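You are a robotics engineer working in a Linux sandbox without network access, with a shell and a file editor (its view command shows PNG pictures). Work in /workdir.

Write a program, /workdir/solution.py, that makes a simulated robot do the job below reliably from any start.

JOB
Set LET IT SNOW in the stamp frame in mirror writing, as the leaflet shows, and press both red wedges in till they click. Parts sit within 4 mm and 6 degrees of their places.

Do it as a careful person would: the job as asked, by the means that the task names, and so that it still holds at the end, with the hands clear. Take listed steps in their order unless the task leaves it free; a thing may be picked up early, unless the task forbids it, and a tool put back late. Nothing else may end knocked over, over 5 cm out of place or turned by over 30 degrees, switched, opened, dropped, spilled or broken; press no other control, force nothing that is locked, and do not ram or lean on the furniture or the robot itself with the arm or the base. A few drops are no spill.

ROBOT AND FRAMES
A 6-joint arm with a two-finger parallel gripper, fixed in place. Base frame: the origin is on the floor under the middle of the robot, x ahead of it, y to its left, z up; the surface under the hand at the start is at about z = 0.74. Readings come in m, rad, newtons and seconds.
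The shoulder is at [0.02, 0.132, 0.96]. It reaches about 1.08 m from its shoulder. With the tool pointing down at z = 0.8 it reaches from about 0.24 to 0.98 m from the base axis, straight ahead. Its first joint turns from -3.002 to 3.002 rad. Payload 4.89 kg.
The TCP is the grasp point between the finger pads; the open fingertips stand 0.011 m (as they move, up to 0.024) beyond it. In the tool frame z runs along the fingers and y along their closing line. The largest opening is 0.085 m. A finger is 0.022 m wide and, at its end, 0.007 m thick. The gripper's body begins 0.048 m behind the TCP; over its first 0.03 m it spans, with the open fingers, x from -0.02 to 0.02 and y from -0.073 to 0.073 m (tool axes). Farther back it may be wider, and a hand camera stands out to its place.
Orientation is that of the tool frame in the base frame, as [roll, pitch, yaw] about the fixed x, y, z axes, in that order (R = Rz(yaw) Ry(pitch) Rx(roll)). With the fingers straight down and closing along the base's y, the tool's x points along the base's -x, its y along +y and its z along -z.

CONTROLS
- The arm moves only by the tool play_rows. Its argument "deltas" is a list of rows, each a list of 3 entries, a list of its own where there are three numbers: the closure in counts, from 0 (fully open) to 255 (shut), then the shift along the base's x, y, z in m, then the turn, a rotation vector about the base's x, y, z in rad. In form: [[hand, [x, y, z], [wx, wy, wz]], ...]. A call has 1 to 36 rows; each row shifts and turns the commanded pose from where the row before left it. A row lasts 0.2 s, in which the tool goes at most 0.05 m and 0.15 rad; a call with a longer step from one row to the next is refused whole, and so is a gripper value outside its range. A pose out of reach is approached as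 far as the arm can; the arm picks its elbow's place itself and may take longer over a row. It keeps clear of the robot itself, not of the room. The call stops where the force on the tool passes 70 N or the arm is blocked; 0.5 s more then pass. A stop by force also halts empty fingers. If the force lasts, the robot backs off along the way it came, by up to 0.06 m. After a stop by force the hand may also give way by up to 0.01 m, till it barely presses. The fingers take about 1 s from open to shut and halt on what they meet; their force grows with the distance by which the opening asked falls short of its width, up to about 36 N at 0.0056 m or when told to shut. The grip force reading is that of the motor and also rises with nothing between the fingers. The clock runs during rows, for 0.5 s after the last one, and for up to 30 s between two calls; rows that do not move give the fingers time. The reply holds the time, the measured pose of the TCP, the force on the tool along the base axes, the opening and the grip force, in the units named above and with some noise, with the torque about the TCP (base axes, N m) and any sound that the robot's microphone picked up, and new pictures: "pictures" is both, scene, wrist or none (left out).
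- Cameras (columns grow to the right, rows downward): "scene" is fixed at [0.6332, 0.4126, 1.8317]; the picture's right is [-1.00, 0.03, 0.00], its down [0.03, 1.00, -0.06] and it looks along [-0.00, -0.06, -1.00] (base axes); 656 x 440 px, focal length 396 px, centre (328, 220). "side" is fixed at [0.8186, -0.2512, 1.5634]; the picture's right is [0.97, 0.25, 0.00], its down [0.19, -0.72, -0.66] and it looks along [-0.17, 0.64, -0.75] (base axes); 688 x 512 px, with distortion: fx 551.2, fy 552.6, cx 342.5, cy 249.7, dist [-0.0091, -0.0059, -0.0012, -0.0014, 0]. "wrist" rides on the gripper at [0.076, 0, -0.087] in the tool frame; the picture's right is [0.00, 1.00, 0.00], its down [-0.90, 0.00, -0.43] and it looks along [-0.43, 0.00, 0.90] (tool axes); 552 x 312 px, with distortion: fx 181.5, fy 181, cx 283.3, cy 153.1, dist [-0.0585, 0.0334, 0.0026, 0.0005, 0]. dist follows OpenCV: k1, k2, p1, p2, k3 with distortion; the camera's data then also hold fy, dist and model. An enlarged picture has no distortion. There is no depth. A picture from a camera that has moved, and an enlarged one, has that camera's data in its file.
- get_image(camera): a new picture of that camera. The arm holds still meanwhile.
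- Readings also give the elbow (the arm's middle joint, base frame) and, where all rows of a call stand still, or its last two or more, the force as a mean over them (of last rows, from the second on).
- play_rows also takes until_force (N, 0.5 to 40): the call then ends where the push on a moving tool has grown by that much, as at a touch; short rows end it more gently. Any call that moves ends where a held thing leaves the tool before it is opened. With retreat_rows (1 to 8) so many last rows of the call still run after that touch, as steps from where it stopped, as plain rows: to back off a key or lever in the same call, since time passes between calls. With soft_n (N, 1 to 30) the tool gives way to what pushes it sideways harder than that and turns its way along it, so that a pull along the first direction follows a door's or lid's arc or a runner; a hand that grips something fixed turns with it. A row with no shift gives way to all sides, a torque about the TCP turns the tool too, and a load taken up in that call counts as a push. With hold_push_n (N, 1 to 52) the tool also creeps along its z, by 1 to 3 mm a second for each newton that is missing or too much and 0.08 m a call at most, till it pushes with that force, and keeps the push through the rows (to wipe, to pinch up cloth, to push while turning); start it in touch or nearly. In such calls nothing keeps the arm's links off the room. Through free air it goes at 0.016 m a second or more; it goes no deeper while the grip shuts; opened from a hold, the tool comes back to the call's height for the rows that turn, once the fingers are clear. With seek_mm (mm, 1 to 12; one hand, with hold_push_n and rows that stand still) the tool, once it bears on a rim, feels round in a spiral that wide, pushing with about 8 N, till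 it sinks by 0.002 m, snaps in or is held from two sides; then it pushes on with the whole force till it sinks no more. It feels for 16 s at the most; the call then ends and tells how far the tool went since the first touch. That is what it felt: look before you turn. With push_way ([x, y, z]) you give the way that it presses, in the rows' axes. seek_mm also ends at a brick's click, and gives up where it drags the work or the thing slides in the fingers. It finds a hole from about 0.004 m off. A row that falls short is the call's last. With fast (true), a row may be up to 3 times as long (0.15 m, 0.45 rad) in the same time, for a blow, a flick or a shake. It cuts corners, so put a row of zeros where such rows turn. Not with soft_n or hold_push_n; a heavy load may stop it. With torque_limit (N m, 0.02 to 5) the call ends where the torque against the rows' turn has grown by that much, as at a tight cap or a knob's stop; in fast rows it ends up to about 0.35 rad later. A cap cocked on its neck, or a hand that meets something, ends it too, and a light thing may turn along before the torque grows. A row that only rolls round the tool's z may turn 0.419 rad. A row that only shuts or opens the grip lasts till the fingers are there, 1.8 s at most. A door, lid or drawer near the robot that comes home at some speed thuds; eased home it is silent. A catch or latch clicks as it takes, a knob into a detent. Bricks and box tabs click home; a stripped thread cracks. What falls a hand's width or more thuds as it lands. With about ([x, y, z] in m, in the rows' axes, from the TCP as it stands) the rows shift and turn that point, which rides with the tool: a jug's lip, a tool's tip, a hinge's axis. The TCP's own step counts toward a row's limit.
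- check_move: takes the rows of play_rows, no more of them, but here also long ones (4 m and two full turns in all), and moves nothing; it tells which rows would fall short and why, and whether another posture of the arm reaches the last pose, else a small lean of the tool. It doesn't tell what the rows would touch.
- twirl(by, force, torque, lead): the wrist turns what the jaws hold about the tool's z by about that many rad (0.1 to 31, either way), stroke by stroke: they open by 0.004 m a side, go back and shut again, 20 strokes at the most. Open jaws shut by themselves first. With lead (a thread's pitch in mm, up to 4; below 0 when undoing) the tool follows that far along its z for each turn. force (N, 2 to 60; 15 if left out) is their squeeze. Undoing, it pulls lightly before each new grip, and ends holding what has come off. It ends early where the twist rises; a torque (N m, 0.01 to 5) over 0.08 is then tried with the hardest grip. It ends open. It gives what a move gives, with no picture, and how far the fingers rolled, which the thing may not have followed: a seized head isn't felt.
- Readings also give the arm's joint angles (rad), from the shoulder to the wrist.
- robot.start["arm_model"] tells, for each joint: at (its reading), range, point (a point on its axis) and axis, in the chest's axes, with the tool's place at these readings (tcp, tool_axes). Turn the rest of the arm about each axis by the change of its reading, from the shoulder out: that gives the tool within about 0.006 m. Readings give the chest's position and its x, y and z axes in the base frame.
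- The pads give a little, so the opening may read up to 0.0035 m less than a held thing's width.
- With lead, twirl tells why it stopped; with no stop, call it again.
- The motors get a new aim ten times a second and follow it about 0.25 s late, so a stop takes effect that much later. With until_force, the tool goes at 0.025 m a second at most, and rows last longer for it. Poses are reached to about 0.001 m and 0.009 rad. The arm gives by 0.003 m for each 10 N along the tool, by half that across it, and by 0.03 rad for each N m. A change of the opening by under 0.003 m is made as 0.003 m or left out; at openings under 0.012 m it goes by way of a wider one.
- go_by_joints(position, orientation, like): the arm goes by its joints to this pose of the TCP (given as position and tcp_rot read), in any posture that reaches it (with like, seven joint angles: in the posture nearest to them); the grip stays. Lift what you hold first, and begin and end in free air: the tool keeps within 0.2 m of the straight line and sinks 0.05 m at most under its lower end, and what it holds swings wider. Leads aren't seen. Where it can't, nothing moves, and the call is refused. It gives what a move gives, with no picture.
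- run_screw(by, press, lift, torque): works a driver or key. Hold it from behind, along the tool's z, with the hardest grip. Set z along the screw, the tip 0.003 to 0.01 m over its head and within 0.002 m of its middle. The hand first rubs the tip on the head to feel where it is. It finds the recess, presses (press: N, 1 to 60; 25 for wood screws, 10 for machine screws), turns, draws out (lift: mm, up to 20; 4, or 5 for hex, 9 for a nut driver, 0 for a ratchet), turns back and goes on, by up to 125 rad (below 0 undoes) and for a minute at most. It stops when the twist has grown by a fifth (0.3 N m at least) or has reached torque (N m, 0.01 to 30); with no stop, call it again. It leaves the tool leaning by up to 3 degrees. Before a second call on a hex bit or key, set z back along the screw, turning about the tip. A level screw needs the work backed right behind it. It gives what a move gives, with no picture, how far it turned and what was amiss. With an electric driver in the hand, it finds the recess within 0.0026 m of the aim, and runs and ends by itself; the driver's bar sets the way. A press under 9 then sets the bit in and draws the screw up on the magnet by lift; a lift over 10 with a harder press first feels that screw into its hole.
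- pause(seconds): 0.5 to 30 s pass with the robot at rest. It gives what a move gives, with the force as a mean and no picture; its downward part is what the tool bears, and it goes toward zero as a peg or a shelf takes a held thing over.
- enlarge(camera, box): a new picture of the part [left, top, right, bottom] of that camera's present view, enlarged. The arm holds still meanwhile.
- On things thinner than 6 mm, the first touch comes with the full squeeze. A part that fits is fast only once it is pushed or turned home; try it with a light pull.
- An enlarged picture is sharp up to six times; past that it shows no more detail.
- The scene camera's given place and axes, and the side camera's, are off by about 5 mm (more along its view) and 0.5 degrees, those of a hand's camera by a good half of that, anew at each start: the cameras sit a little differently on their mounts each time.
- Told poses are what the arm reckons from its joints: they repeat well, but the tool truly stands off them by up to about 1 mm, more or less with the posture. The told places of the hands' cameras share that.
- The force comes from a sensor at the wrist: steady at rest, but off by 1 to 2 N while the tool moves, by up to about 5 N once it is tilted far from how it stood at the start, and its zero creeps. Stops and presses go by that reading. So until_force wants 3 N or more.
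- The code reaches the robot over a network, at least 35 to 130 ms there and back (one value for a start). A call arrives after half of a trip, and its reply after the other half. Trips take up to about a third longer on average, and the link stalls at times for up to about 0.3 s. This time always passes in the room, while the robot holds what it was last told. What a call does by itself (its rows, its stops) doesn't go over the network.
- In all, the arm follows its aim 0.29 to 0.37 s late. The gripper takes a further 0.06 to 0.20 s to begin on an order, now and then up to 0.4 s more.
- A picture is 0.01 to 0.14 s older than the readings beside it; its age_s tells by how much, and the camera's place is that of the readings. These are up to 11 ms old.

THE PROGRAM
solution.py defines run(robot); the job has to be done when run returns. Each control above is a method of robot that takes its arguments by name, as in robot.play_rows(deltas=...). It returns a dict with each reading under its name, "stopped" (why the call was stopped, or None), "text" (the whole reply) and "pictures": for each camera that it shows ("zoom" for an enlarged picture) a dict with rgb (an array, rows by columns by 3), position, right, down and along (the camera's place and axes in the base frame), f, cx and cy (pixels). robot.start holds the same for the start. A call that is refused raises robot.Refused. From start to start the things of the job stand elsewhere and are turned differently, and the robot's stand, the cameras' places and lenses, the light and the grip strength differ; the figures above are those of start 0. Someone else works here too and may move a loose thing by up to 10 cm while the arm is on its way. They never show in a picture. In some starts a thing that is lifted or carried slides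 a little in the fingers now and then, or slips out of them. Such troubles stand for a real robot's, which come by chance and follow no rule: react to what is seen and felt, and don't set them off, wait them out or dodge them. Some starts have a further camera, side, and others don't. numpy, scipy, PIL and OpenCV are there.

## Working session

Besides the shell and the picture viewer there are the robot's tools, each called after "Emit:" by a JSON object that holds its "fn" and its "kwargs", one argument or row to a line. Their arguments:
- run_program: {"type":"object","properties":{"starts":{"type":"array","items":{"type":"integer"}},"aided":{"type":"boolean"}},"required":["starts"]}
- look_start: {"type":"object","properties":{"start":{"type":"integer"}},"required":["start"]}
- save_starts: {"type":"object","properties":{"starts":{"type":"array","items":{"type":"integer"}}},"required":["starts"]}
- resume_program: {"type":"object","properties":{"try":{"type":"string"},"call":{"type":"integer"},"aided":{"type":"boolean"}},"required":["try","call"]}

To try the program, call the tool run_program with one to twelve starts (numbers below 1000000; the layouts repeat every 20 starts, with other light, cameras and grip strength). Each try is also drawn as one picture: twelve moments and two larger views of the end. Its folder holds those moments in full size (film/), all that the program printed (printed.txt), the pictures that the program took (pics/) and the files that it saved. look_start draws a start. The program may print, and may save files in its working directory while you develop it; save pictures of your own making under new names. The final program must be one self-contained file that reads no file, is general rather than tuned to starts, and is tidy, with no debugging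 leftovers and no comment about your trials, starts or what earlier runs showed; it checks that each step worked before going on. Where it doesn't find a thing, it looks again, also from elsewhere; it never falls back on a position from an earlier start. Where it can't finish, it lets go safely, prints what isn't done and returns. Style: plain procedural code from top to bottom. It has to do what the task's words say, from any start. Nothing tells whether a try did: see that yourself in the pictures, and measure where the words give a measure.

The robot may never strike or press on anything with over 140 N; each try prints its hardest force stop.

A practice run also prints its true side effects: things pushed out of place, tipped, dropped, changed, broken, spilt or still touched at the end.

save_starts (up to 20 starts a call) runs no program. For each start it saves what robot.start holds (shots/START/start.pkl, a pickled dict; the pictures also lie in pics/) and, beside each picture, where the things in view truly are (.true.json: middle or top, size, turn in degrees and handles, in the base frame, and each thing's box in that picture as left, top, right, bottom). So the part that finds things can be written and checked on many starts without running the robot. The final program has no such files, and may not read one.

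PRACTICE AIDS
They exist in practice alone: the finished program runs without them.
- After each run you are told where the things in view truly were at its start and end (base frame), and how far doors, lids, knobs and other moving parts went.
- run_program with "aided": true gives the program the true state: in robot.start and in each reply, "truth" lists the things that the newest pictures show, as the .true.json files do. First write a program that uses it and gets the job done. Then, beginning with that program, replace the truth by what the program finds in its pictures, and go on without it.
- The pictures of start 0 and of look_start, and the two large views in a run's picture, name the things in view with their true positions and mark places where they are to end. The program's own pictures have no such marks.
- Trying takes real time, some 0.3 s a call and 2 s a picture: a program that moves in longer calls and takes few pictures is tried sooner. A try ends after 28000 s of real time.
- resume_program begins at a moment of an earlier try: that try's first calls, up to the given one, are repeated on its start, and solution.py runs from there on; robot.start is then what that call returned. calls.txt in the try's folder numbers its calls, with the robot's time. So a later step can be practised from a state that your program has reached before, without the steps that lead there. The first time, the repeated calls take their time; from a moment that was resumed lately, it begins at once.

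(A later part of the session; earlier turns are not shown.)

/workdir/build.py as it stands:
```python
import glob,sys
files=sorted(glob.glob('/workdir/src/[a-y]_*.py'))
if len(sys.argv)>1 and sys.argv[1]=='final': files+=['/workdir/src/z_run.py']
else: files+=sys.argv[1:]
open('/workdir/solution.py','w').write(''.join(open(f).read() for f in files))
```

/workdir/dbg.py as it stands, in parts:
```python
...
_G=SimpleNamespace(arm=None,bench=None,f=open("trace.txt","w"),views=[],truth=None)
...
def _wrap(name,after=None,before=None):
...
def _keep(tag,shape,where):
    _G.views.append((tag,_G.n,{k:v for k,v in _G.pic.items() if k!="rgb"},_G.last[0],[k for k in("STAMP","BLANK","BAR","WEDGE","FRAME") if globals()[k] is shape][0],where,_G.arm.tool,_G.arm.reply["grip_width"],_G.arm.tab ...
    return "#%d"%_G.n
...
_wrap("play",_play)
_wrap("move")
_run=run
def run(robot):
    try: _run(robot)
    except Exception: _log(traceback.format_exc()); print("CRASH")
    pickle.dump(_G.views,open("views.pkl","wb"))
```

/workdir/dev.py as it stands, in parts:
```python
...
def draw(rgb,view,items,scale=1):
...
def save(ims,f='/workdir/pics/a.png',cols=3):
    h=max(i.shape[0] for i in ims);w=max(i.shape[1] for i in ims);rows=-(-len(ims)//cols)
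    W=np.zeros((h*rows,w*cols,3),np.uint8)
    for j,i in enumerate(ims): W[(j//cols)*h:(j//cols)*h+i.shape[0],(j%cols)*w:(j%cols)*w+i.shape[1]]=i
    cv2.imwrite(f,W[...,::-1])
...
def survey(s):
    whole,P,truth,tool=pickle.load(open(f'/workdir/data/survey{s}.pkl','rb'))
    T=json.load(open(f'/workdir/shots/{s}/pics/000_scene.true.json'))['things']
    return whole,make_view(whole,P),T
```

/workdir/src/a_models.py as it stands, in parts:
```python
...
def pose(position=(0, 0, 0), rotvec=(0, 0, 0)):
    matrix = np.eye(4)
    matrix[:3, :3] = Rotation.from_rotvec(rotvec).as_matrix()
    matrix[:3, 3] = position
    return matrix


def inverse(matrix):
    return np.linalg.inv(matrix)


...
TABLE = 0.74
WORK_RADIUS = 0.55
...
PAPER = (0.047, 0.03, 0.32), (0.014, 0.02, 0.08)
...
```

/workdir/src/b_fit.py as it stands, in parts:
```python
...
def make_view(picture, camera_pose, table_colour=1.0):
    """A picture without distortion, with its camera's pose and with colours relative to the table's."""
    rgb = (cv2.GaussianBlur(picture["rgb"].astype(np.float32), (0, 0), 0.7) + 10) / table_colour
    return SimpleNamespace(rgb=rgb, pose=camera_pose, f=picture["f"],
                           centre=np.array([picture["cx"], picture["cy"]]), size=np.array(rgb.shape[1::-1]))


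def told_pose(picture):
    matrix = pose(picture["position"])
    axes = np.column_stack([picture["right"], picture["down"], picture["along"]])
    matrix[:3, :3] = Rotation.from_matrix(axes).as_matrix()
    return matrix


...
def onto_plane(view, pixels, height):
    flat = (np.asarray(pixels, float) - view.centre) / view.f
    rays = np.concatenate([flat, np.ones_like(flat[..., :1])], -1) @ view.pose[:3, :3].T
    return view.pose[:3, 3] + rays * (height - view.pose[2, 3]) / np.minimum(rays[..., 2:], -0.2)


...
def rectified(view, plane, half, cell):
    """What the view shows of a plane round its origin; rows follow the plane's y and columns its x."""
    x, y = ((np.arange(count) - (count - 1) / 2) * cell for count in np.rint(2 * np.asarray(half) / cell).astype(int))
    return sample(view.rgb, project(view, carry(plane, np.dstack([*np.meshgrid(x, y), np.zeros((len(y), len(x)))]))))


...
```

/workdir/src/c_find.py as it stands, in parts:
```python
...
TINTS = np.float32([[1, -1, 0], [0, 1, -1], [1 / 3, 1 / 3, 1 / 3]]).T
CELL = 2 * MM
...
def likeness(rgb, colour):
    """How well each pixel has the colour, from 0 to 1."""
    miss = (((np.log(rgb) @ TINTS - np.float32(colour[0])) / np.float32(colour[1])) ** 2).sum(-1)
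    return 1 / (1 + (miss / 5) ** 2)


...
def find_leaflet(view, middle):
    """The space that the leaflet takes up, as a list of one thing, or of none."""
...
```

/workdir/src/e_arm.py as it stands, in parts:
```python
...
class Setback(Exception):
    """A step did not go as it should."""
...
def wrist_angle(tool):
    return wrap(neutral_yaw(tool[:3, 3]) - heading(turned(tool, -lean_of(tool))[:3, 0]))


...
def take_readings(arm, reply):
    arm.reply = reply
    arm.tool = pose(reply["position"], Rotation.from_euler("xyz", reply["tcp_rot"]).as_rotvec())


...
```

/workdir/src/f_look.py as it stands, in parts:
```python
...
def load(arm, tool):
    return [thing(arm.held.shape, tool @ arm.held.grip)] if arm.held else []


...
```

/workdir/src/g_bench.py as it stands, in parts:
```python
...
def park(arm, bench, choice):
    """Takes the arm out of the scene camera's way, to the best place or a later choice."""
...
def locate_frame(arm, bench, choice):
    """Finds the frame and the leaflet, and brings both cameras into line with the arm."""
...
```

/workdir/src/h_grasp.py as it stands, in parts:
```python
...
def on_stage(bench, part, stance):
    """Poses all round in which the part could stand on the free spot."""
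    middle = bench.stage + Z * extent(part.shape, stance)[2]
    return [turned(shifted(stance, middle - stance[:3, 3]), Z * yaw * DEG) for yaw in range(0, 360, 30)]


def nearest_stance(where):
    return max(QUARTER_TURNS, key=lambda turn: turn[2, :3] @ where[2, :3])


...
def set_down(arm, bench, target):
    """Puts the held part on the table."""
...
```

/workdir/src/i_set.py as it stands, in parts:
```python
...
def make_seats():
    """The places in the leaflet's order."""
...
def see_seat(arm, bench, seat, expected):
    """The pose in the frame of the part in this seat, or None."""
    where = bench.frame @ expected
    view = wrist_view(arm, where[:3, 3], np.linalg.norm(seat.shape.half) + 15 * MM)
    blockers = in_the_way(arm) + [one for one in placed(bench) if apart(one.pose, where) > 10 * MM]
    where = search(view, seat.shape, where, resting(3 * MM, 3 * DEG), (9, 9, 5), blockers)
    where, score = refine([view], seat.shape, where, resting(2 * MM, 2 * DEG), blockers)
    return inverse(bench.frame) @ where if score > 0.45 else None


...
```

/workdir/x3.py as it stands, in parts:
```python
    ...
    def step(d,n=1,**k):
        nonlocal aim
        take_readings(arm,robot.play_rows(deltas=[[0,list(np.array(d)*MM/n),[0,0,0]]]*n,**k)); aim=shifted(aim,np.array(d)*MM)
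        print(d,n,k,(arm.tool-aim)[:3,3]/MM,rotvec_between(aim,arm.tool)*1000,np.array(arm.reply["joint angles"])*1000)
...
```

```bash
cd /workdir && cat > src/z_run.py <<'EOF'


# ---------------------------------------------------------------- the job

ATTEMPTS = 6


def put_aside(arm, bench):
    """Empties the hand onto the free spot."""
    if arm.held:
        part = arm.held.part
        poses = on_stage(bench, part, nearest_stance(arm.tool @ arm.held.grip))
        set_down(arm, bench, min(poses, key=lambda where: abs(wrist_angle(where @ inverse(arm.held.grip)))))


def persist(arm, bench, step, *details):
    """Does a step; after a setback it empties the hand, looks over the table again and has another go."""
    for attempt in range(ATTEMPTS):
        try:
            if attempt and bench.stage is not None:
                put_aside(arm, bench)
                survey(arm, bench, attempt - 1, fallen=True)
            return step(arm, bench, *details)
        except (Setback, arm.robot.Refused) as setback:
            print(f"Setback: {setback}.")
    raise Setback("too many setbacks")


def prepare(arm, bench):
    locate_frame(arm, bench, 0)
    survey(arm, bench)


def run(robot):
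    pictures = robot.start["pictures"]
    arm = SimpleNamespace(robot=robot, closure=0, held=None, table_colour=1.0)
    take_readings(arm, robot.start)
    arm.aim = arm.tool
    arm.mount = inverse(arm.tool) @ told_pose(pictures["wrist"])
    scene = make_view(pictures["scene"], told_pose(pictures["scene"]))
    bench = SimpleNamespace(scene_pose=scene.pose, middle=onto_plane(scene, scene.centre, TABLE), leaflet=[], stage=None,
                            seats=make_seats())
    persist(arm, bench, prepare)
    for seat in bench.seats:
        persist(arm, bench, fill, seat)
    for seat in bench.seats[-2:]:
        persist(arm, bench, press_wedge, seat)
    park(arm, bench, 0)
EOF
python3 - <<'EOF'
s=open('/workdir/dbg.py').read()
s=s.replace('''{k:v for k,v in _G.pic.items() if k!="rgb"}''','''{k:(cv2.imencode(".jpg",v[...,::-1],[1,96])[1] if k=="rgb" else v) for k,v in _G.pic.items()}''')
s=s.replace('_wrap("move")\n','''_wrap("move")
def _scene(r,b,arm,*a):
    _G.scenes=getattr(_G,"scenes",0)+1
    pickle.dump((cv2.imencode(".jpg",np.uint8(np.clip(r.rgb[...,::-1]*100,0,255)),[1,97,cv2.IMWRITE_JPEG_SAMPLING_FACTOR,cv2.IMWRITE_JPEG_SAMPLING_FACTOR_444])[1],r.pose,r.f,r.centre,getattr(_G.bench,"frame",None)),open("scene%d.pkl"%_G.scenes,"wb"))
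_wrap("scene_view",_scene)
_wrap("overview")
''')
open('/workdir/dbg.py','w').write(s)
EOF
cat >> dev.py <<'EOF'
def rundir(r): return glob.glob(f'/workdir/runs/{r}*')[0] if '_' not in r else '/workdir/runs/'+r
def scene(r,n):
    j,P,f,c,F=pickle.load(open(rundir(r)+f'/scene{n}.pkl','rb')); rgb=cv2.imdecode(j,1)[...,::-1].astype(np.float32)/100
    return SimpleNamespace(rgb=np.maximum(rgb,.02),pose=P,f=f,centre=c,size=np.array(rgb.shape[1::-1])),F
def views(r):
    out={}
    for tag,n,pic,P,shape,where,tool,w,col in pickle.load(open(rundir(r)+'/views.pkl','rb')):
        pic=dict(pic,rgb=np.ascontiguousarray(cv2.imdecode(pic['rgb'],1)[...,::-1]))
        out[n]=SimpleNamespace(tag=tag,rgb=pic['rgb'],view=make_view(pic,P,col),shape=globals()[shape],where=where,tool=tool,w=w)
    return out
EOF
cat > show.py <<'EOF'
exec(open('/workdir/dev.py').read())
import sys
V=views(sys.argv[1]); ns=[int(a) for a in sys.argv[2:]]
save([draw(V[n].rgb,V[n].view,[(V[n].shape,V[n].where,'%d %s'%(n,V[n].tag))]) for n in ns],cols=min(3,len(ns)))
EOF
python3 build.py src/z_run.py dbg.py
```

```text
(no output)
```

Emit:
{"fn": "run_program", "kwargs": {
  "starts": [1],
  "aided": true
}}

```text
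start 1: the program ran to its end; ended at 829 s after 555 calls; force stops 0; side effects: frame wedge0 is still touched; picture: runs/018_start1/film.png
truly, at the start (base frame, m): stamp frame middle [0.612, -0.171, 0.749], turned -62.0 degrees; letter l stamp middle [0.547, 0.061, 0.759], turned 11.0 degrees; letter e stamp middle [0.526, -0.384, 0.759], turned 175.0 degrees; letter t stamp middle [0.632, 0.178, 0.759], turned 84.0 degrees; blank spacer middle [0.639, -0.33, 0.757], turned -131.0 degrees; letter i stamp middle [0.559, -0.524, 0.759], turned -101.0 degrees; letter t stamp middle [0.578, 0.173, 0.759], turned 144.0 degrees; snowflake stamp middle [0.504, 0.086, 0.759], turned 89.0 degrees; letter s stamp middle [0.538, -0.48, 0.759], turned -102.0 degrees; letter n stamp middle [0.523, 0.162, 0.759], turned -106.0 degrees; letter o stamp middle [0.581, -0.369, 0.759], turned 62.0 degrees; letter w stamp middle [0.653, 0.129, 0.759], turned 76.0 degrees; snowflake stamp middle [0.52, -0.326, 0.759], turned -88.0 degrees; spacing bar middle [0.698, 0.125, 0.752], turned -92.0 degrees; spacing bar middle [0.699, -0.453, 0.752], turned -90.0 degrees; locking wedge middle [0.565, 0.111, 0.753], turned -36.0 degrees
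truly, at the end (base frame, m): stamp frame middle [0.612, -0.171, 0.749], turned -62.0 degrees; letter l stamp middle [0.677, -0.205, 0.76], turned -62.0 degrees; letter e stamp middle [0.666, -0.184, 0.76], turned -62.0 degrees; letter t stamp middle [0.655, -0.163, 0.76], turned -62.0 degrees; blank spacer middle [0.644, -0.142, 0.758], turned -62.0 degrees; letter i stamp middle [0.632, -0.12, 0.76], turned -62.0 degrees; letter t stamp middle [0.621, -0.099, 0.76], turned -62.0 degrees; snowflake stamp middle [0.578, -0.121, 0.76], turned 118.0 degrees; letter s stamp middle [0.624, -0.207, 0.76], turned -62.0 degrees; letter n stamp middle [0.612, -0.185, 0.76], turned -62.0 degrees; letter o stamp middle [0.601, -0.164, 0.76], turned 118.0 degrees; letter w stamp middle [0.59, -0.143, 0.76], turned -62.0 degrees; snowflake stamp middle [0.635, -0.228, 0.76], turned -62.0 degrees; spacing bar middle [0.585, -0.185, 0.754], turned -62.0 degrees; spacing bar middle [0.627, -0.162, 0.754], turned -62.0 degrees; locking wedge middle [0.586, -0.224, 0.793], turned -62.0 degrees
Setback: the wedge does not sit in its place.
Setback: the wedge does not go down into its place.
Setback: the wedge does not go down into its place.
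Setback: the wedge was not found.
Setback: the wedge does not go down into its place.
Setback: the wedge does not go down into its place.
CRASH
```

```bash
cd /workdir && cut -c1-190 runs/018_start1/trace.txt | head -90
```

```text
   9.7 sight [613.6 -175.3 746.0 | 0.0 0.0 -61.9] [151.6 153.4 144.5] vs stamp frame d=[ 1.6 -4.3 -3. ] yaw 0.1
  18.6   feel True short [ 0.2 -0.2 -9.9] F [0.1 0.  0.1] tips [-0.2  0.2 -0.1]
  20.1 floor 746.1971505829737
  38.2 calib n 6 median 0.16 max 1.20 [ 1.9 -2.5 -0.6  2.9 -3.1  5.  -2.2  3.  -4.7]
  38.2 calibrated [611.4 -172.2 746.2 | 0.0 0.0 -62.2] [78.8 3.2 -85.5 | -25.4 -0.1 90.2] vs stamp frame d=[-0.6 -1.2 -2.8] yaw -0.2
  44.1 survey [('L', 0.99), ('T', 0.99), ('W', 0.99), ('S', 0.99), ('N', 0.99), ('T', 0.99), ('snowflake', 0.99), ('bar', 0.98), ('E', 0.98), ('bar', 0.98), ('wedge', 0.98), ('blank', 0.98),
  44.1 == fill L [61.2 42.0 12.5 | 0.0 0.0 0.0]
  44.1  plan 0.1s grip [0.0 -0.0 25.2 | -180.0 0.0 -180.0] cost 0.7 w 30 room 8.3 wrist -0.4 seat
  53.7  inspect #26 L 0.99 [547.6 59.8 757.5 | 0.0 0.0 11.3] moved [1.6 2.  0. ] vs letter l stamp d=[ 0.6 -1.2 -1.5] yaw 0.3
  53.7  plan 0.1s grip [0.0 0.0 25.2 | -180.0 0.0 -180.0] cost 0.7 w 30 room 8.3 wrist -0.3 seat
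  59.3   feel False short [-0.3  0.5  0.1] F [ 0.2 -0.2 -0.1] tips [-234.7   51.2   12.2]
  61.0  picked w 30.0 [0.1, -0.3, 0.2]
  65.4  frame #27 0.89 d [0.4 0.1 0.0 | 0.0 0.0 0.1]
  65.4  load #28 0.97 d [-0.3  0.1  0.2] [ 0.  -0.1 -0. ] vs letter l stamp d=[ 0.5 -1.3 -1. ] yaw -0.4
  70.1   feel False short [ 0.  -0.4 -0.8] F [0.2 0.1 0. ] held [59.6 40.8 14.3 | -0.3 0.2 -0.2]
  72.1   feel True short [ 3.4 -0.3 -0.1] F [-0.2  0.2 -0.4] held [61.1 40.8 13.8 | -0.3 0.4 -0.1]
  73.7   feel True short [ 0.3  3.5 -0.1] F [-0.2 -1.  -0.4] held [60.9 42.4 13.9 | -0.1 0.0 -0.1]
  79.2  seat L #29 0.98 [-0.7 -0.2 -0.0 | 0.0 0.0 -0.1] vs letter l stamp d=[-0.1 -1.5 -1.3] yaw -0.2
  79.2 == fill E [37.2 42.0 12.5 | 0.0 0.0 0.0]
  79.2  plan 0.1s grip [-0.0 -0.0 25.2 | -180.0 0.0 0.0] cost 0.7 w 30 room 11.9 wrist -0.8 seat
  81.7  inspect #30 E 0.99 [525.9 -385.3 757.5 | 0.0 0.0 174.6] moved [-1.  -0.8  0. ] vs letter e stamp d=[-0.1 -1.3 -1.5] yaw -0.4
  81.7  plan 0.1s grip [0.0 0.0 25.2 | -180.0 0.0 0.0] cost 0.7 w 30 room 11.9 wrist -0.8 seat
  87.3   feel False short [-0.   0.3  0. ] F [0.4 0.3 0. ] tips [ 148.1 -175.6   12.3]
  89.0  picked w 30.0 [0.3, -0.3, 0.3]
  94.6  frame #31 0.80 d [-0.4 0.6 0.0 | 0.0 0.0 -0.1]
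  94.6  load #32 0.98 d [-0.   0.1  0.3] [-0.  -0.1  0. ] vs letter e stamp d=[-0.3 -0.7 -1.1] yaw -0.4
  99.3   feel False short [ 0.5  0.3 -0.4] F [-0.2  0.1 -0.1] held [35.1 40.2 13.9 | 0.1 0.1 -0.2]
 101.4   feel True short [3.7 0.4 0. ] F [-1.   0.2  0.3] held [36.8 40.1 13.6 | 0.1 0.2 -0.2]
 103.0   feel True short [-0.1  3.7 -0.8] F [-0.4 -0.8 -0.4] held [37.0 41.3 14.4 | 0.0 0.1 -0.2]
 108.2  seat E #33 0.97 [-0.1 -0.6 0.0 | 0.0 0.0 -0.0] vs letter e stamp d=[-0.  -1.4 -1.3] yaw -0.2
 108.2 == fill T [13.2 42.0 12.5 | 0.0 0.0 0.0]
 108.2  plan 0.1s grip [0.0 0.0 25.2 | 180.0 0.0 180.0] cost 0.7 w 30 room 4.3 wrist -1.4 seat
 111.2  inspect #34 T 0.99 [632.8 176.9 757.5 | 0.0 0.0 83.9] moved [-0.5 -0.4  0. ] vs letter t stamp d=[ 0.8 -1.1 -1.5] yaw -0.1
 111.2  plan 0.1s grip [0.0 0.0 25.2 | -180.0 0.0 -180.0] cost 0.7 w 30 room 4.3 wrist -1.4 seat
 116.8   feel False short [ 0.7 -0.3 -0.3] F [ 0.   0.1 -0.1] tips [-299.6  181.2   12.6]
 118.5  picked w 30.0 [0.0, 0.0, 0.6]
 124.7  frame #35 0.84 d [0.3 -0.6 0.0 | 0.0 0.0 0.1]
 124.7  load #36 0.97 d [-0.1  0.1 -0.3] [ 0.  -0.4 -0. ] vs letter t stamp d=[ 0.6 -1.8 -1.7] yaw -0.1
 129.4   feel False short [ 0.4  0.6 -0.7] F [0.2 0.4 0.1] held [11.3 40.0 14.2 | 0.2 0.1 0.1]
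 131.2   feel True short [ 3.5  0.9 -0.6] F [-1.2 -0.1 -0.6] held [13.0 39.6 14.3 | 0.2 0.2 0.1]
 133.2   feel True short [-0.1  2.7  0.3] F [-0.8 -1.4 -0.6] held [13.1 41.8 14.0 | 0.1 0.2 0.0]
 138.4  seat T #37 0.96 [-0.7 0.2 0.0 | 0.0 0.0 0.3] vs letter t stamp d=[-0.2 -0.8 -1.3] yaw 0.2
 138.4 == fill blank [-10.8 42.0 12.0 | 0.0 0.0 0.0]
 138.4  plan 0.1s grip [-0.0 0.0 24.7 | 180.0 0.0 180.0] cost 0.7 w 30 room 6.6 wrist -1.6 seat
 142.5  inspect #38 blank 0.96 [638.8 -330.8 757.0 | 0.0 0.0 49.3] moved [0.4 0.8 0. ] vs blank spacer d=[-0.2 -0.8 -0. ] yaw 0.3
 142.5  plan 0.1s grip [0.0 0.0 24.7 | -180.0 0.0 -180.0] cost 0.7 w 30 room 6.6 wrist -1.6 seat
 148.2   feel False short [ 0.4  0.9 -0.1] F [0.3 0.2 0.2] tips [152.1 -51.   11.4]
 149.9  picked w 30.0 [0.4, -0.6, 1.0]
 154.1  frame #39 0.83 d [-0.5 0.5 0.0 | 0.0 0.0 -0.2]
 154.1  load #40 0.94 d [0.2 0.2 0.2] [ 0.  -0.3 -0. ] vs blank spacer d=[ 0.1 -0.5  0.3] yaw -0.4
 158.8   feel False short [-0.5 -0.4 -1.1] F [0.3 0.3 0.3] held [-11.8 40.9 14.1 | 0.1 0.1 179.8]
 160.8   feel True short [ 3.6  0.3 -0.7] F [-1.4  0.1 -0.4] held [-10.8 40.2 13.9 | 0.1 -0.0 179.9]
 162.2   feel True short [ 0.1  3.8 -0.1] F [-0.9 -0.9 -0.8] held [-10.8 41.3 14.0 | 0.2 0.1 179.9]
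 167.4  seat blank #41 0.75 [-0.0 -1.3 0.0 | 0.0 0.0 -0.2] vs blank spacer d=[-0.1 -1.3  0.2] yaw -0.6
 167.4 == fill I [-34.8 42.0 12.5 | 0.0 0.0 0.0]
 167.4  plan 0.2s grip [-0.0 0.0 25.2 | 180.0 0.0 180.0] cost 0.7 w 30 room 7.6 wrist 0.8 seat
 174.6  inspect #42 I 0.95 [558.3 -525.0 757.5 | 0.0 0.0 -101.0] moved [-1.  -0.5  0. ] vs letter i stamp d=[-0.7 -1.  -1.5] yaw -0.0
 174.6  plan 0.1s grip [0.0 0.0 25.2 | 180.0 0.0 180.0] cost 0.7 w 30 room 7.6 wrist 0.8 seat
 180.1   feel False short [-0.1 -0.5  0.6] F [-0.   0.1  0.3] tips [ 288.  -210.9   11.7]
 181.7  picked w 30.0 [0.2, 0.1, 0.5]
 186.1  frame #43 0.85 d [0.3 -0.3 0.0 | 0.0 0.0 0.2]
 186.1  load #44 0.97 d [0.2 0.1 0.1] [0.  0.4 0. ] vs letter i stamp d=[-0.2 -1.5 -1. ] yaw -0.6
 191.0   feel False short [-0.  -0.8 -0.1] F [ 0.1  0.  -0.4] held [-36.2 41.2 13.6 | -0.1 -0.2 -0.1]
 192.9   feel True short [3.1 0.2 0.2] F [-1.8  0.2  0.2] held [-34.3 40.5 13.3 | -0.1 -0.1 -0.1]
 194.7   feel True short [ 0.2  3.7 -0.2] F [-0.4 -0.3 -0.5] held [-34.6 41.7 13.5 | -0.1 -0.2 -0.1]
 199.9  seat I #45 0.96 [-0.3 -0.3 -0.0 | 0.0 0.0 -0.2] vs letter i stamp d=[ 0.2 -0.7 -1.3] yaw -0.3
 199.9 == fill T [-60.0 42.0 12.5 | 0.0 0.0 0.0]
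 199.9  plan 0.1s grip [-0.0 -0.0 25.2 | 180.0 0.0 180.0] cost 0.7 w 30 room 11.8 wrist -2.4 seat
 206.6  inspect #46 T 0.99 [578.6 171.9 757.5 | 0.0 0.0 143.9] moved [0.1 0.5 0. ] vs letter t stamp d=[ 0.6 -1.1 -1.5] yaw -0.1
 206.6  plan 0.1s grip [0.0 0.0 25.2 | -180.0 0.0 -180.0] cost 0.7 w 30 room 11.8 wrist -2.4 seat
 212.3   feel False short [-0.4  0.2  0.1] F [ 0.2  0.2 -0.2] tips [-319.3  131.2   12.2]
 213.9  picked w 30.0 [0.2, 0.0, 0.2]
 221.7  frame #47 0.85 d [-0.4 -0.4 0.0 | 0.0 0.0 -0.1]
 221.7  load #48 0.98 d [0.  0.1 0.1] [-0.  -0.2  0. ] vs letter t stamp d=[ 0.2 -1.4 -1.7] yaw -0.1
 226.4   feel False short [-0.7 -0.8 -0.5] F [ 0.6 -0.2  0. ] held [-59.4 41.3 14.0 | 0.0 0.0 0.2]
 228.2   feel True short [-0.6  3.3 -0.5] F [ 0.6 -1.   0.2] held [-59.3 42.4 14.1 | 0.0 0.0 0.2]
 233.4  seat T #49 0.70 [0.8 0.3 -0.0 | 0.0 0.0 0.1] vs letter t stamp d=[-0.  -0.9 -1.3] yaw -0.1
 233.4 == fill bar [0.0 18.0 7.5 | 0.0 0.0 0.0]
 233.4  plan 0.3s grip [0.0 0.0 21.1 | -180.0 0.0 0.0] cost 0.7 w 18 room 4.3 wrist 0.8 seat
 236.5  inspect #50 bar 0.99 [698.6 -454.0 752.5 | 0.0 0.0 89.8] moved [-2.9  3.5  0. ] vs spacing bar d=[-0.4 -1.   0.5] yaw -0.2
 236.5  plan 0.3s grip [0.0 -0.0 21.1 | -180.0 0.0 0.0] cost 0.7 w 18 room 4.3 wrist 0.8 seat
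 242.6   feel False short [-0.1 -0.5  0.1] F [ 0.5 -0.3  0.4] tips [290.2 -53.5   3.1]
 244.2  picked w 18.1 [0.0, -0.6, 0.6]
 248.0  frame #51 0.88 d [0.3 0.5 0.0 | 0.0 0.0 0.1]
 248.0  load #52 0.94 d [-0.7  0.1  1. ] [ 0.  -0.5 -0. ] vs spacing bar d=[ 0.5 -1.  -1.7] yaw -0.1
 252.7   feel False short [-0.2  1.   0. ] F [ 0.7 -0.2  0.1] held [0.2 0.2 8.0 | -0.3 0.1 -179.9]
 262.0   feel False short [-0.  -0.4 -0.8] F [0.3 0.1 2.9] tips [  0.  -17.6   8.8]
 265.4   feel True short [ 0.3  3.  -0.9] F [ 0.6 -2.3  3.4] tips [-0.4  3.   9.1]
 269.9  seat bar #53 0.88 [-0.9 -0.5 0.0 | 0.0 0.0 -0.1] vs spacing bar d=[-0.2 -1.2 -0.3] yaw -0.2
 269.9 == fill snowflake [61.2 -6.0 12.5 | 0.0 0.0 0.0]
```

```bash
cd /workdir && cut -c1-200 runs/018_start1/trace.txt | sed -n '/== fill bar \[0.0 -30/,$p' | head -48
```

```text
 458.7 == fill bar [0.0 -30.0 7.5 | 0.0 0.0 0.0]
 458.7  plan 0.4s grip [0.0 0.0 27.6 | -180.0 0.0 0.0] cost 1.8 w 18 room 10.8 wrist 1.6 seat
 461.3  inspect #81 bar 0.98 [699.1 123.0 752.5 | 0.0 0.0 87.8] moved [-1.9 -1.6  0. ] vs spacing bar d=[ 1.1 -2.   0.5] yaw -0.2
 461.3  plan 0.4s grip [-0.0 0.0 27.6 | -180.0 0.0 0.0] cost 1.8 w 18 room 10.8 wrist 1.6 seat
 467.3   feel False short [0.4 0.8 0.6] F [ 0.3 -0.1  0.6] tips [-220.1  214.9    9.1]
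 469.0  picked w 18.1 [0.2, -0.4, 0.4]
 473.1  frame #82 0.81 d [0.2 -0.6 0.0 | 0.0 0.0 -0.2]
 473.1  load #83 0.96 d [0.5 0.1 0.9] [ 0.  0. -0.] vs spacing bar d=[ 0.  -1.  -0.7] yaw -0.3
 477.1   feel False short [-0.   0.3  0.5] F [0.8 0.  0. ] held [0.1 -40.8 16.5 | 0.0 0.3 180.0]
 487.8   feel True short [-0.1 -0.1 -2.8] F [ 0.7 -0.4  0.7] tips [  0.1 -59.6  11.8]
 491.1   feel False short [ 0.1  1.8 -0.7] F [ 1.3 -6.5  1.9] tips [ -0.  -43.9  13.5]
 495.7  seat bar #84 0.86 [0.3 0.6 -0.0 | 0.0 0.0 -0.0] vs spacing bar d=[ 0.2 -1.4 -0.3] yaw -0.3
 495.7 == fill wedge [36.0 -48.0 12.0 | 0.0 0.0 0.0]
 495.7  plan 0.2s grip [-2.9 -0.0 25.0 | -145.0 -0.0 90.0] cost 8.7 w 36 room 2.8 wrist 0.5 STAGE
 498.5  inspect #85 wedge 0.96 [585.1 -468.2 753.0 | 90.0 0.0 4.6] moved [-1.1  1.4  0. ] vs snowflake stamp d=[ -49.9 -240.2   -7. ] yaw 66.6
 498.5  plan 0.1s grip [-2.9 0.0 25.0 | -145.0 0.0 90.0] cost 8.7 w 36 room 2.8 wrist 0.6 STAGE
 504.4   feel False short [ 0.4 -0.4  0.3] F [-0.2 -0.9  0.5] tips [ 248.4 -159.6    9.4]
 506.1  picked w 35.9 [-0.9, -0.2, 1.3]
 511.1  load #86 0.99 d [-0.2  0.2  0.1] [-0. -0. -0.] vs spacing bar d=[-134.9    0.3   46.1] yaw 32.1
 515.2   feel True short [ 0.   0.4 -4.6] F [ 0.1 -2.2  1.4] held [-64.0 -148.4 5.6 | 0.2 0.3 32.3]
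 520.6  plan 0.2s grip [-0.0 -0.0 27.5 | -180.0 0.0 90.0] cost 1.1 w 36 room 17.1 wrist 1.3 seat
 522.5  inspect #87 wedge 0.95 [450.7 -184.2 752.2 | 0.0 0.0 150.3] moved [0.3 0.6 0. ] vs spacing bar d=[-134.3    0.8   -1.8] yaw 32.3
 522.5  plan 0.2s grip [-0.0 0.0 27.5 | 180.0 0.0 90.0] cost 1.1 w 36 room 17.1 wrist -1.8 seat
 528.5  inspect #88 wedge 0.79 [450.5 -184.1 752.2 | 0.0 0.0 150.2] moved [-0.2  0.1  0. ] vs spacing bar d=[-134.5    0.9   -1.8] yaw 32.2
 528.5  plan 0.2s grip [0.0 0.0 27.5 | -180.0 0.0 90.0] cost 1.1 w 36 room 17.1 wrist -1.8 seat
 534.5   feel False short [0.  0.5 0.4] F [ 0.3 -0.4  0.4] tips [ -64.5 -148.     8.9]
 536.2  picked w 35.9 [-0.1, -0.4, 0.6]
 539.4  frame #89 0.84 d [0.4 0.6 0.0 | 0.0 0.0 -0.2]
 539.4  load #90 0.90 d [-0.6  0.1  1.1] [ 0.   0.4 -0. ] vs letter s stamp d=[-38.7 -19.4  38.3] yaw -0.4
 544.1   feel False short [-0.1 -0.2 -0.2] F [ 0.3 -0.1  0.3] held [36.1 -47.8 13.7 | 0.1 -0.0 -179.8]
 549.2  seat wedge #91 0.39 False vs spacing bar d=[  1.3 -41.7   4.2] yaw -0.6
 549.2 !! fill Setback the wedge does not sit in its place
 553.2 survey [('wedge', 0.9), ('wedge', 0.69)] trays 2 leaflet 0 stage [ 468.6 -127.8  740.2]
 553.2 == fill wedge [36.0 -48.0 12.0 | 0.0 0.0 0.0]
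 553.2  plan 0.1s grip [0.3 0.0 23.4 | -125.0 0.0 -90.0] cost 5.4 w 36 room 2.7 wrist -1.0 STAGE
 569.1  inspect #101 wedge 0.98 [565.4 109.5 753.0 | 90.0 0.0 -35.9] moved [0.2 1.3 0. ] vs locking wedge d=[ 0.4 -1.5 -0. ] yaw 0.1
 569.1  plan 0.1s grip [0.3 0.0 23.4 | -125.0 0.0 -90.0] cost 5.4 w 36 room 2.7 wrist -1.0 STAGE
 575.2   feel False short [-0.6 -0.   0.4] F [ 0.8  0.3 -0.1] tips [-271.1   90.1    5.9]
 576.9  picked w 35.9 [0.8, -0.5, 0.6]
 581.8  load #102 0.92 d [-0.4  0.1  1. ] [-0.   0.3  0. ] vs locking wedge d=[-0.3 -1.7 -0.6] yaw 0.1
 586.0   feel True short [-1.3 -0.3 -4.4] F [-1.1 -4.2  0.5] held [-104.7 -105.9 5.4 | 0.1 0.1 32.5]
 591.4  plan 0.2s grip [0.0 0.0 27.5 | -180.0 0.0 90.0] cost 1.1 w 36 room 7.6 wrist 1.5 seat
 597.5  inspect #103 wedge 0.94 [470.5 -128.1 752.2 | 0.0 0.0 149.8] moved [ 1.9 -0.3  0. ] vs locking wedge d=[ 0.5 -1.1  0.2] yaw -0.2
 597.5  plan 0.2s grip [-0.0 -0.0 27.5 | -180.0 0.0 90.0] cost 1.1 w 36 room 7.0 wrist -1.7 seat
 603.5  inspect #104 wedge 0.74 [470.1 -128.4 752.2 | 0.0 0.0 149.9] moved [-0.3 -0.3  0. ] vs locking wedge d=[ 0.1 -1.4  0.2] yaw -0.1
 603.5  plan 0.1s grip [0.0 0.0 27.5 | -180.0 0.0 90.0] cost 1.1 w 36 room 7.4 wrist -1.7 seat
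 609.1   feel False short [ 0.4 -1.  -0. ] F [ 0.4 -0.2  0.2] tips [-105.  -104.2    9.3]
 610.8  picked w 35.9 [-0.3, -0.4, 0.8]
```

```bash
cd /workdir && python3 show.py 018 85 86 88 89 90 91 49 41 84
```

```text
(no output)
```

View /workdir/pics/a.png

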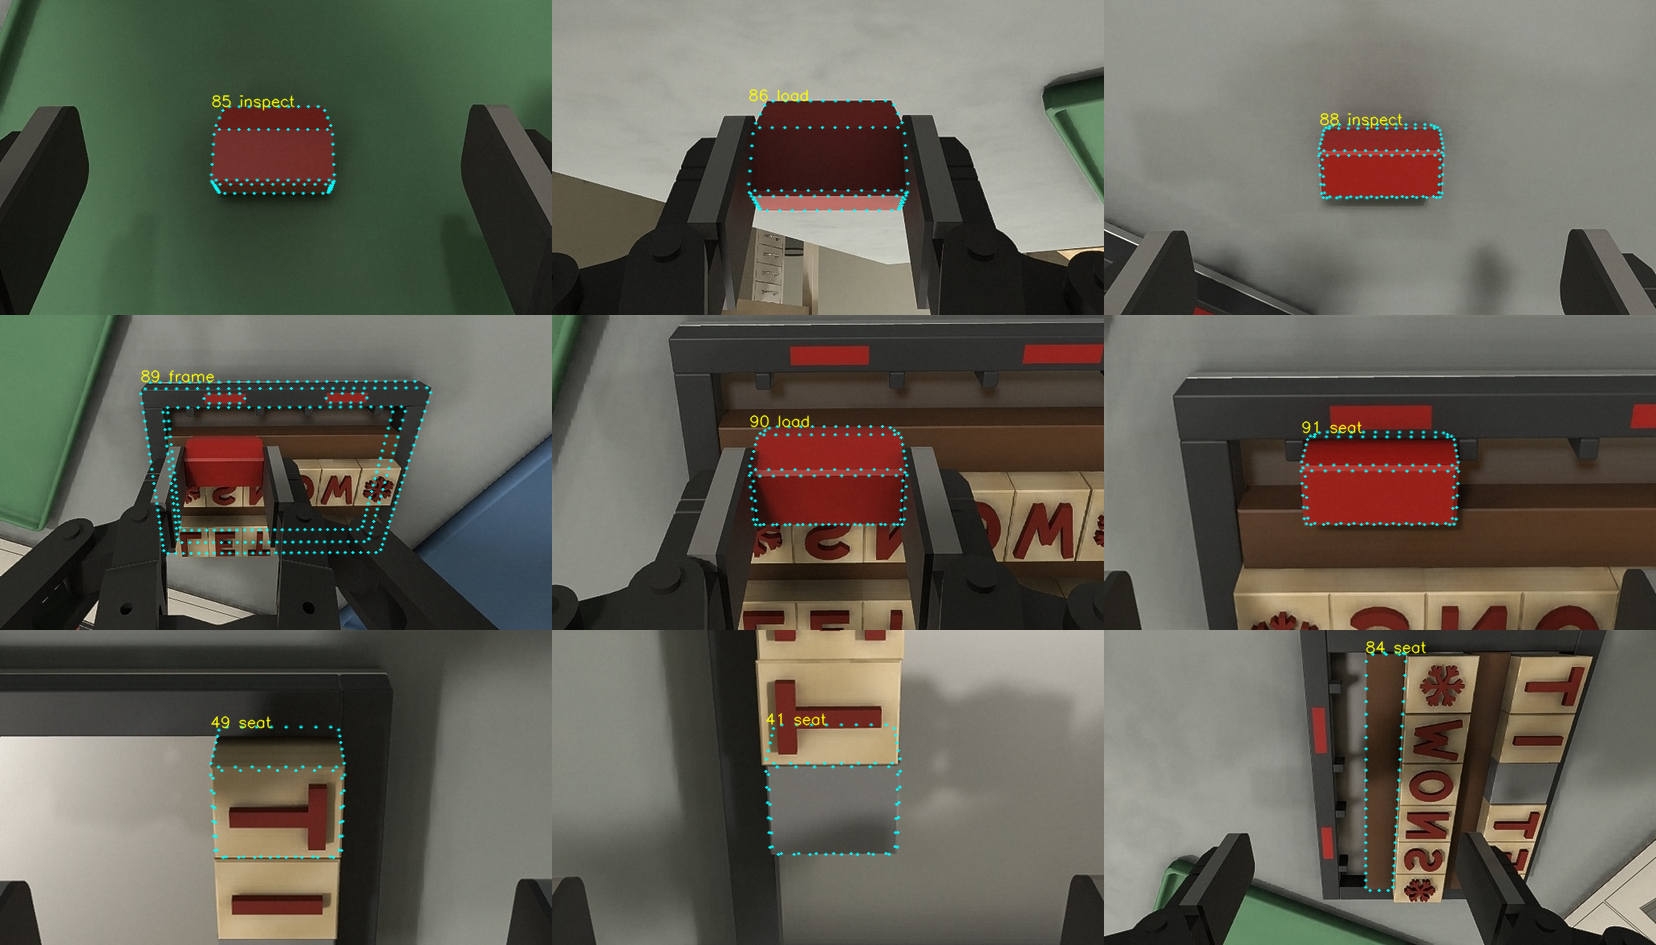

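```bash
cd /workdir && sed -i 's/blockers = in_the_way(arm) + \[one for one in placed(bench)/blockers = in_the_way(arm) + [thing(FRAME, bench.frame)] + [one for one in placed(bench)/' src/i_set.py && python3 build.py src/z_run.py dbg.py && python3 - <<'EOF'
exec(open('/workdir/dev.py').read())
ims=[]
for n in (1,2):
    v,F=scene('018',n); mid=onto_plane(v,v.centre,TABLE)
    rgb=cv2.blur(rectified(v,pose(mid),(WORK_RADIUS,WORK_RADIUS),CELL),(3,3)); L=likeness(rgb,PAPER)
    print(mid,len(find_leaflet(v,mid)))
    ims+=[np.uint8(np.clip(rgb*128,0,255)),np.uint8(np.dstack([L]*3)*255)]
    t=np.log(rgb)@TINTS; m=(t[...,2]>.2)&(t[...,0]<.1); print(np.percentile(t[m],[10,50,90],axis=0))
save(ims,cols=4)
EOF
```

```text
[ 0.637 -0.176  0.74 ] 0
[[ 0.022 -0.068  0.21 ]
 [ 0.025 -0.056  0.279]
 [ 0.081 -0.01   0.425]]
[ 0.638 -0.182  0.74 ] 0
[[ 0.015 -0.066  0.212]
 [ 0.023 -0.037  0.296]
 [ 0.078  0.012  0.411]]
```

View /workdir/pics/a.png

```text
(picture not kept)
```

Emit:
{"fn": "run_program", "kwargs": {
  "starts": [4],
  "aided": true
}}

```text
start 4: the program ran to its end; ended at 641 s after 369 calls; force stops 0; side effects: none; picture: runs/019_start4/film.png
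truly, at the start (base frame, m): stamp frame middle [0.641, 0.465, 0.749], turned -100.0 degrees; letter l stamp middle [0.388, 0.678, 0.759], turned 102.0 degrees; letter e stamp middle [0.831, 0.15, 0.759], turned -154.0 degrees; letter t stamp middle [0.487, 0.599, 0.759], turned -125.0 degrees; blank spacer middle [0.752, 0.198, 0.757], turned 137.0 degrees; letter i stamp middle [0.788, 0.256, 0.759], turned -38.0 degrees; letter t stamp middle [0.42, 0.719, 0.759], turned -3.0 degrees; snowflake stamp middle [0.496, 0.657, 0.759], turned 71.0 degrees; letter s stamp middle [0.731, 0.29, 0.759], turned -109.0 degrees; letter n stamp middle [0.332, 0.64, 0.759], turned 154.0 degrees; letter o stamp middle [0.782, 0.325, 0.759], turned -45.0 degrees; letter w stamp middle [0.449, 0.673, 0.759], turned 134.0 degrees; snowflake stamp middle [0.689, 0.249, 0.759], turned -177.0 degrees; spacing bar middle [0.48, 0.737, 0.752], turned -43.0 degrees; spacing bar middle [0.895, 0.301, 0.752], turned -48.0 degrees; locking wedge middle [0.555, 0.657, 0.757], turned 47.0 degrees
truly, at the end (base frame, m): stamp frame middle [0.642, 0.465, 0.749], turned -100.0 degrees; letter l stamp middle [0.673, 0.398, 0.76], turned -100.0 degrees; letter e stamp middle [0.677, 0.421, 0.76], turned -100.0 degrees; letter t stamp middle [0.681, 0.445, 0.76], turned -100.0 degrees; blank spacer middle [0.685, 0.469, 0.758], turned 80.0 degrees; letter i stamp middle [0.689, 0.492, 0.76], turned -100.0 degrees; letter t stamp middle [0.693, 0.517, 0.76], turned -100.0 degrees; snowflake stamp middle [0.625, 0.406, 0.76], turned 80.0 degrees; letter s stamp middle [0.629, 0.429, 0.76], turned -100.0 degrees; letter n stamp middle [0.633, 0.453, 0.76], turned 80.0 degrees; letter o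 stamp middle [0.637, 0.477, 0.76], turned -100.0 degrees; letter w stamp middle [0.641, 0.5, 0.76], turned -100.0 degrees; snowflake stamp middle [0.689, 0.249, 0.759], turned -177.0 degrees; spacing bar middle [0.659, 0.462, 0.754], turned -100.0 degrees; spacing bar middle [0.895, 0.301, 0.752], turned -48.0 degrees; locking wedge middle [0.555, 0.657, 0.757], turned 47.0 degrees
Setback: there is no way to grip the snowflake.
Setback: there is no way to grip the snowflake.
Setback: there is no way to grip the snowflake.
Setback: there is no way to grip the snowflake.
Setback: there is no way to grip the snowflake.
Setback: there is no way to grip the snowflake.
CRASH
```

```bash
cd /workdir; cat runs/019_start4/printed.txt | cut -c1-600; grep -n '!!\|play' runs/019_start4/trace.txt | cut -c1-300; tail -22 runs/019_start4/trace.txt | cut -c1-200
```

```text
Setback: there is no way to grip the snowflake.
Setback: there is no way to grip the snowflake.
Setback: there is no way to grip the snowflake.
Setback: there is no way to grip the snowflake.
Setback: there is no way to grip the snowflake.
Setback: there is no way to grip the snowflake.
CRASH
161: 475.3 !! next_plan Setback there is no way to grip the snowflake
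164: 504.0 !! next_plan Setback there is no way to grip the snowflake
167: 538.5 !! next_plan Setback there is no way to grip the snowflake
170: 571.4 !! next_plan Setback there is no way to grip the snowflake
173: 604.9 !! next_plan Setback there is no way to grip the snowflake
176: 639.4 !! next_plan Setback there is no way to grip the snowflake
 538.5 == fill snowflake [-60.0 -6.0 12.5 | 0.0 0.0 0.0]
 538.5 !! next_plan Setback there is no way to grip the snowflake
 571.4 survey [('wedge', 0.99), ('bar', 0.98), ('snowflake', 0.92), ('wedge', 0.65), ('blank', 0.56), ('blank', 0.55), ('blank', 0.54), ('blank', 0.52), ('blank', 0.51)] trays 2 leaflet 1 stage [476.5
 571.4 == fill snowflake [-60.0 -6.0 12.5 | 0.0 0.0 0.0]
 571.4 !! next_plan Setback there is no way to grip the snowflake
 604.9 survey [('wedge', 0.99), ('bar', 0.98), ('snowflake', 0.95), ('wedge', 0.65), ('blank', 0.54)] trays 2 leaflet 1 stage [476.5 332.3 740.2]
 604.9 == fill snowflake [-60.0 -6.0 12.5 | 0.0 0.0 0.0]
 604.9 !! next_plan Setback there is no way to grip the snowflake
 639.4 survey [('wedge', 0.99), ('bar', 0.98), ('snowflake', 0.95), ('wedge', 0.65), ('blank', 0.55), ('blank', 0.53)] trays 2 leaflet 1 stage [476.5 332.3 740.2]
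 639.4 == fill snowflake [-60.0 -6.0 12.5 | 0.0 0.0 0.0]
 639.4 !! next_plan Setback there is no way to grip the snowflake
 639.4 Traceback (most recent call last):
  File "solution.py", line 1326, in run
    try: _run(robot)
         ~~~~^^^^^^^
  File "solution.py", line 1255, in run
    persist(arm, bench, fill, seat)
    ~~~~~~~^^^^^^^^^^^^^^^^^^^^^^^^
  File "solution.py", line 1236, in persist
    raise Setback("too many setbacks")
<run_path>.Setback: too many setbacks
```

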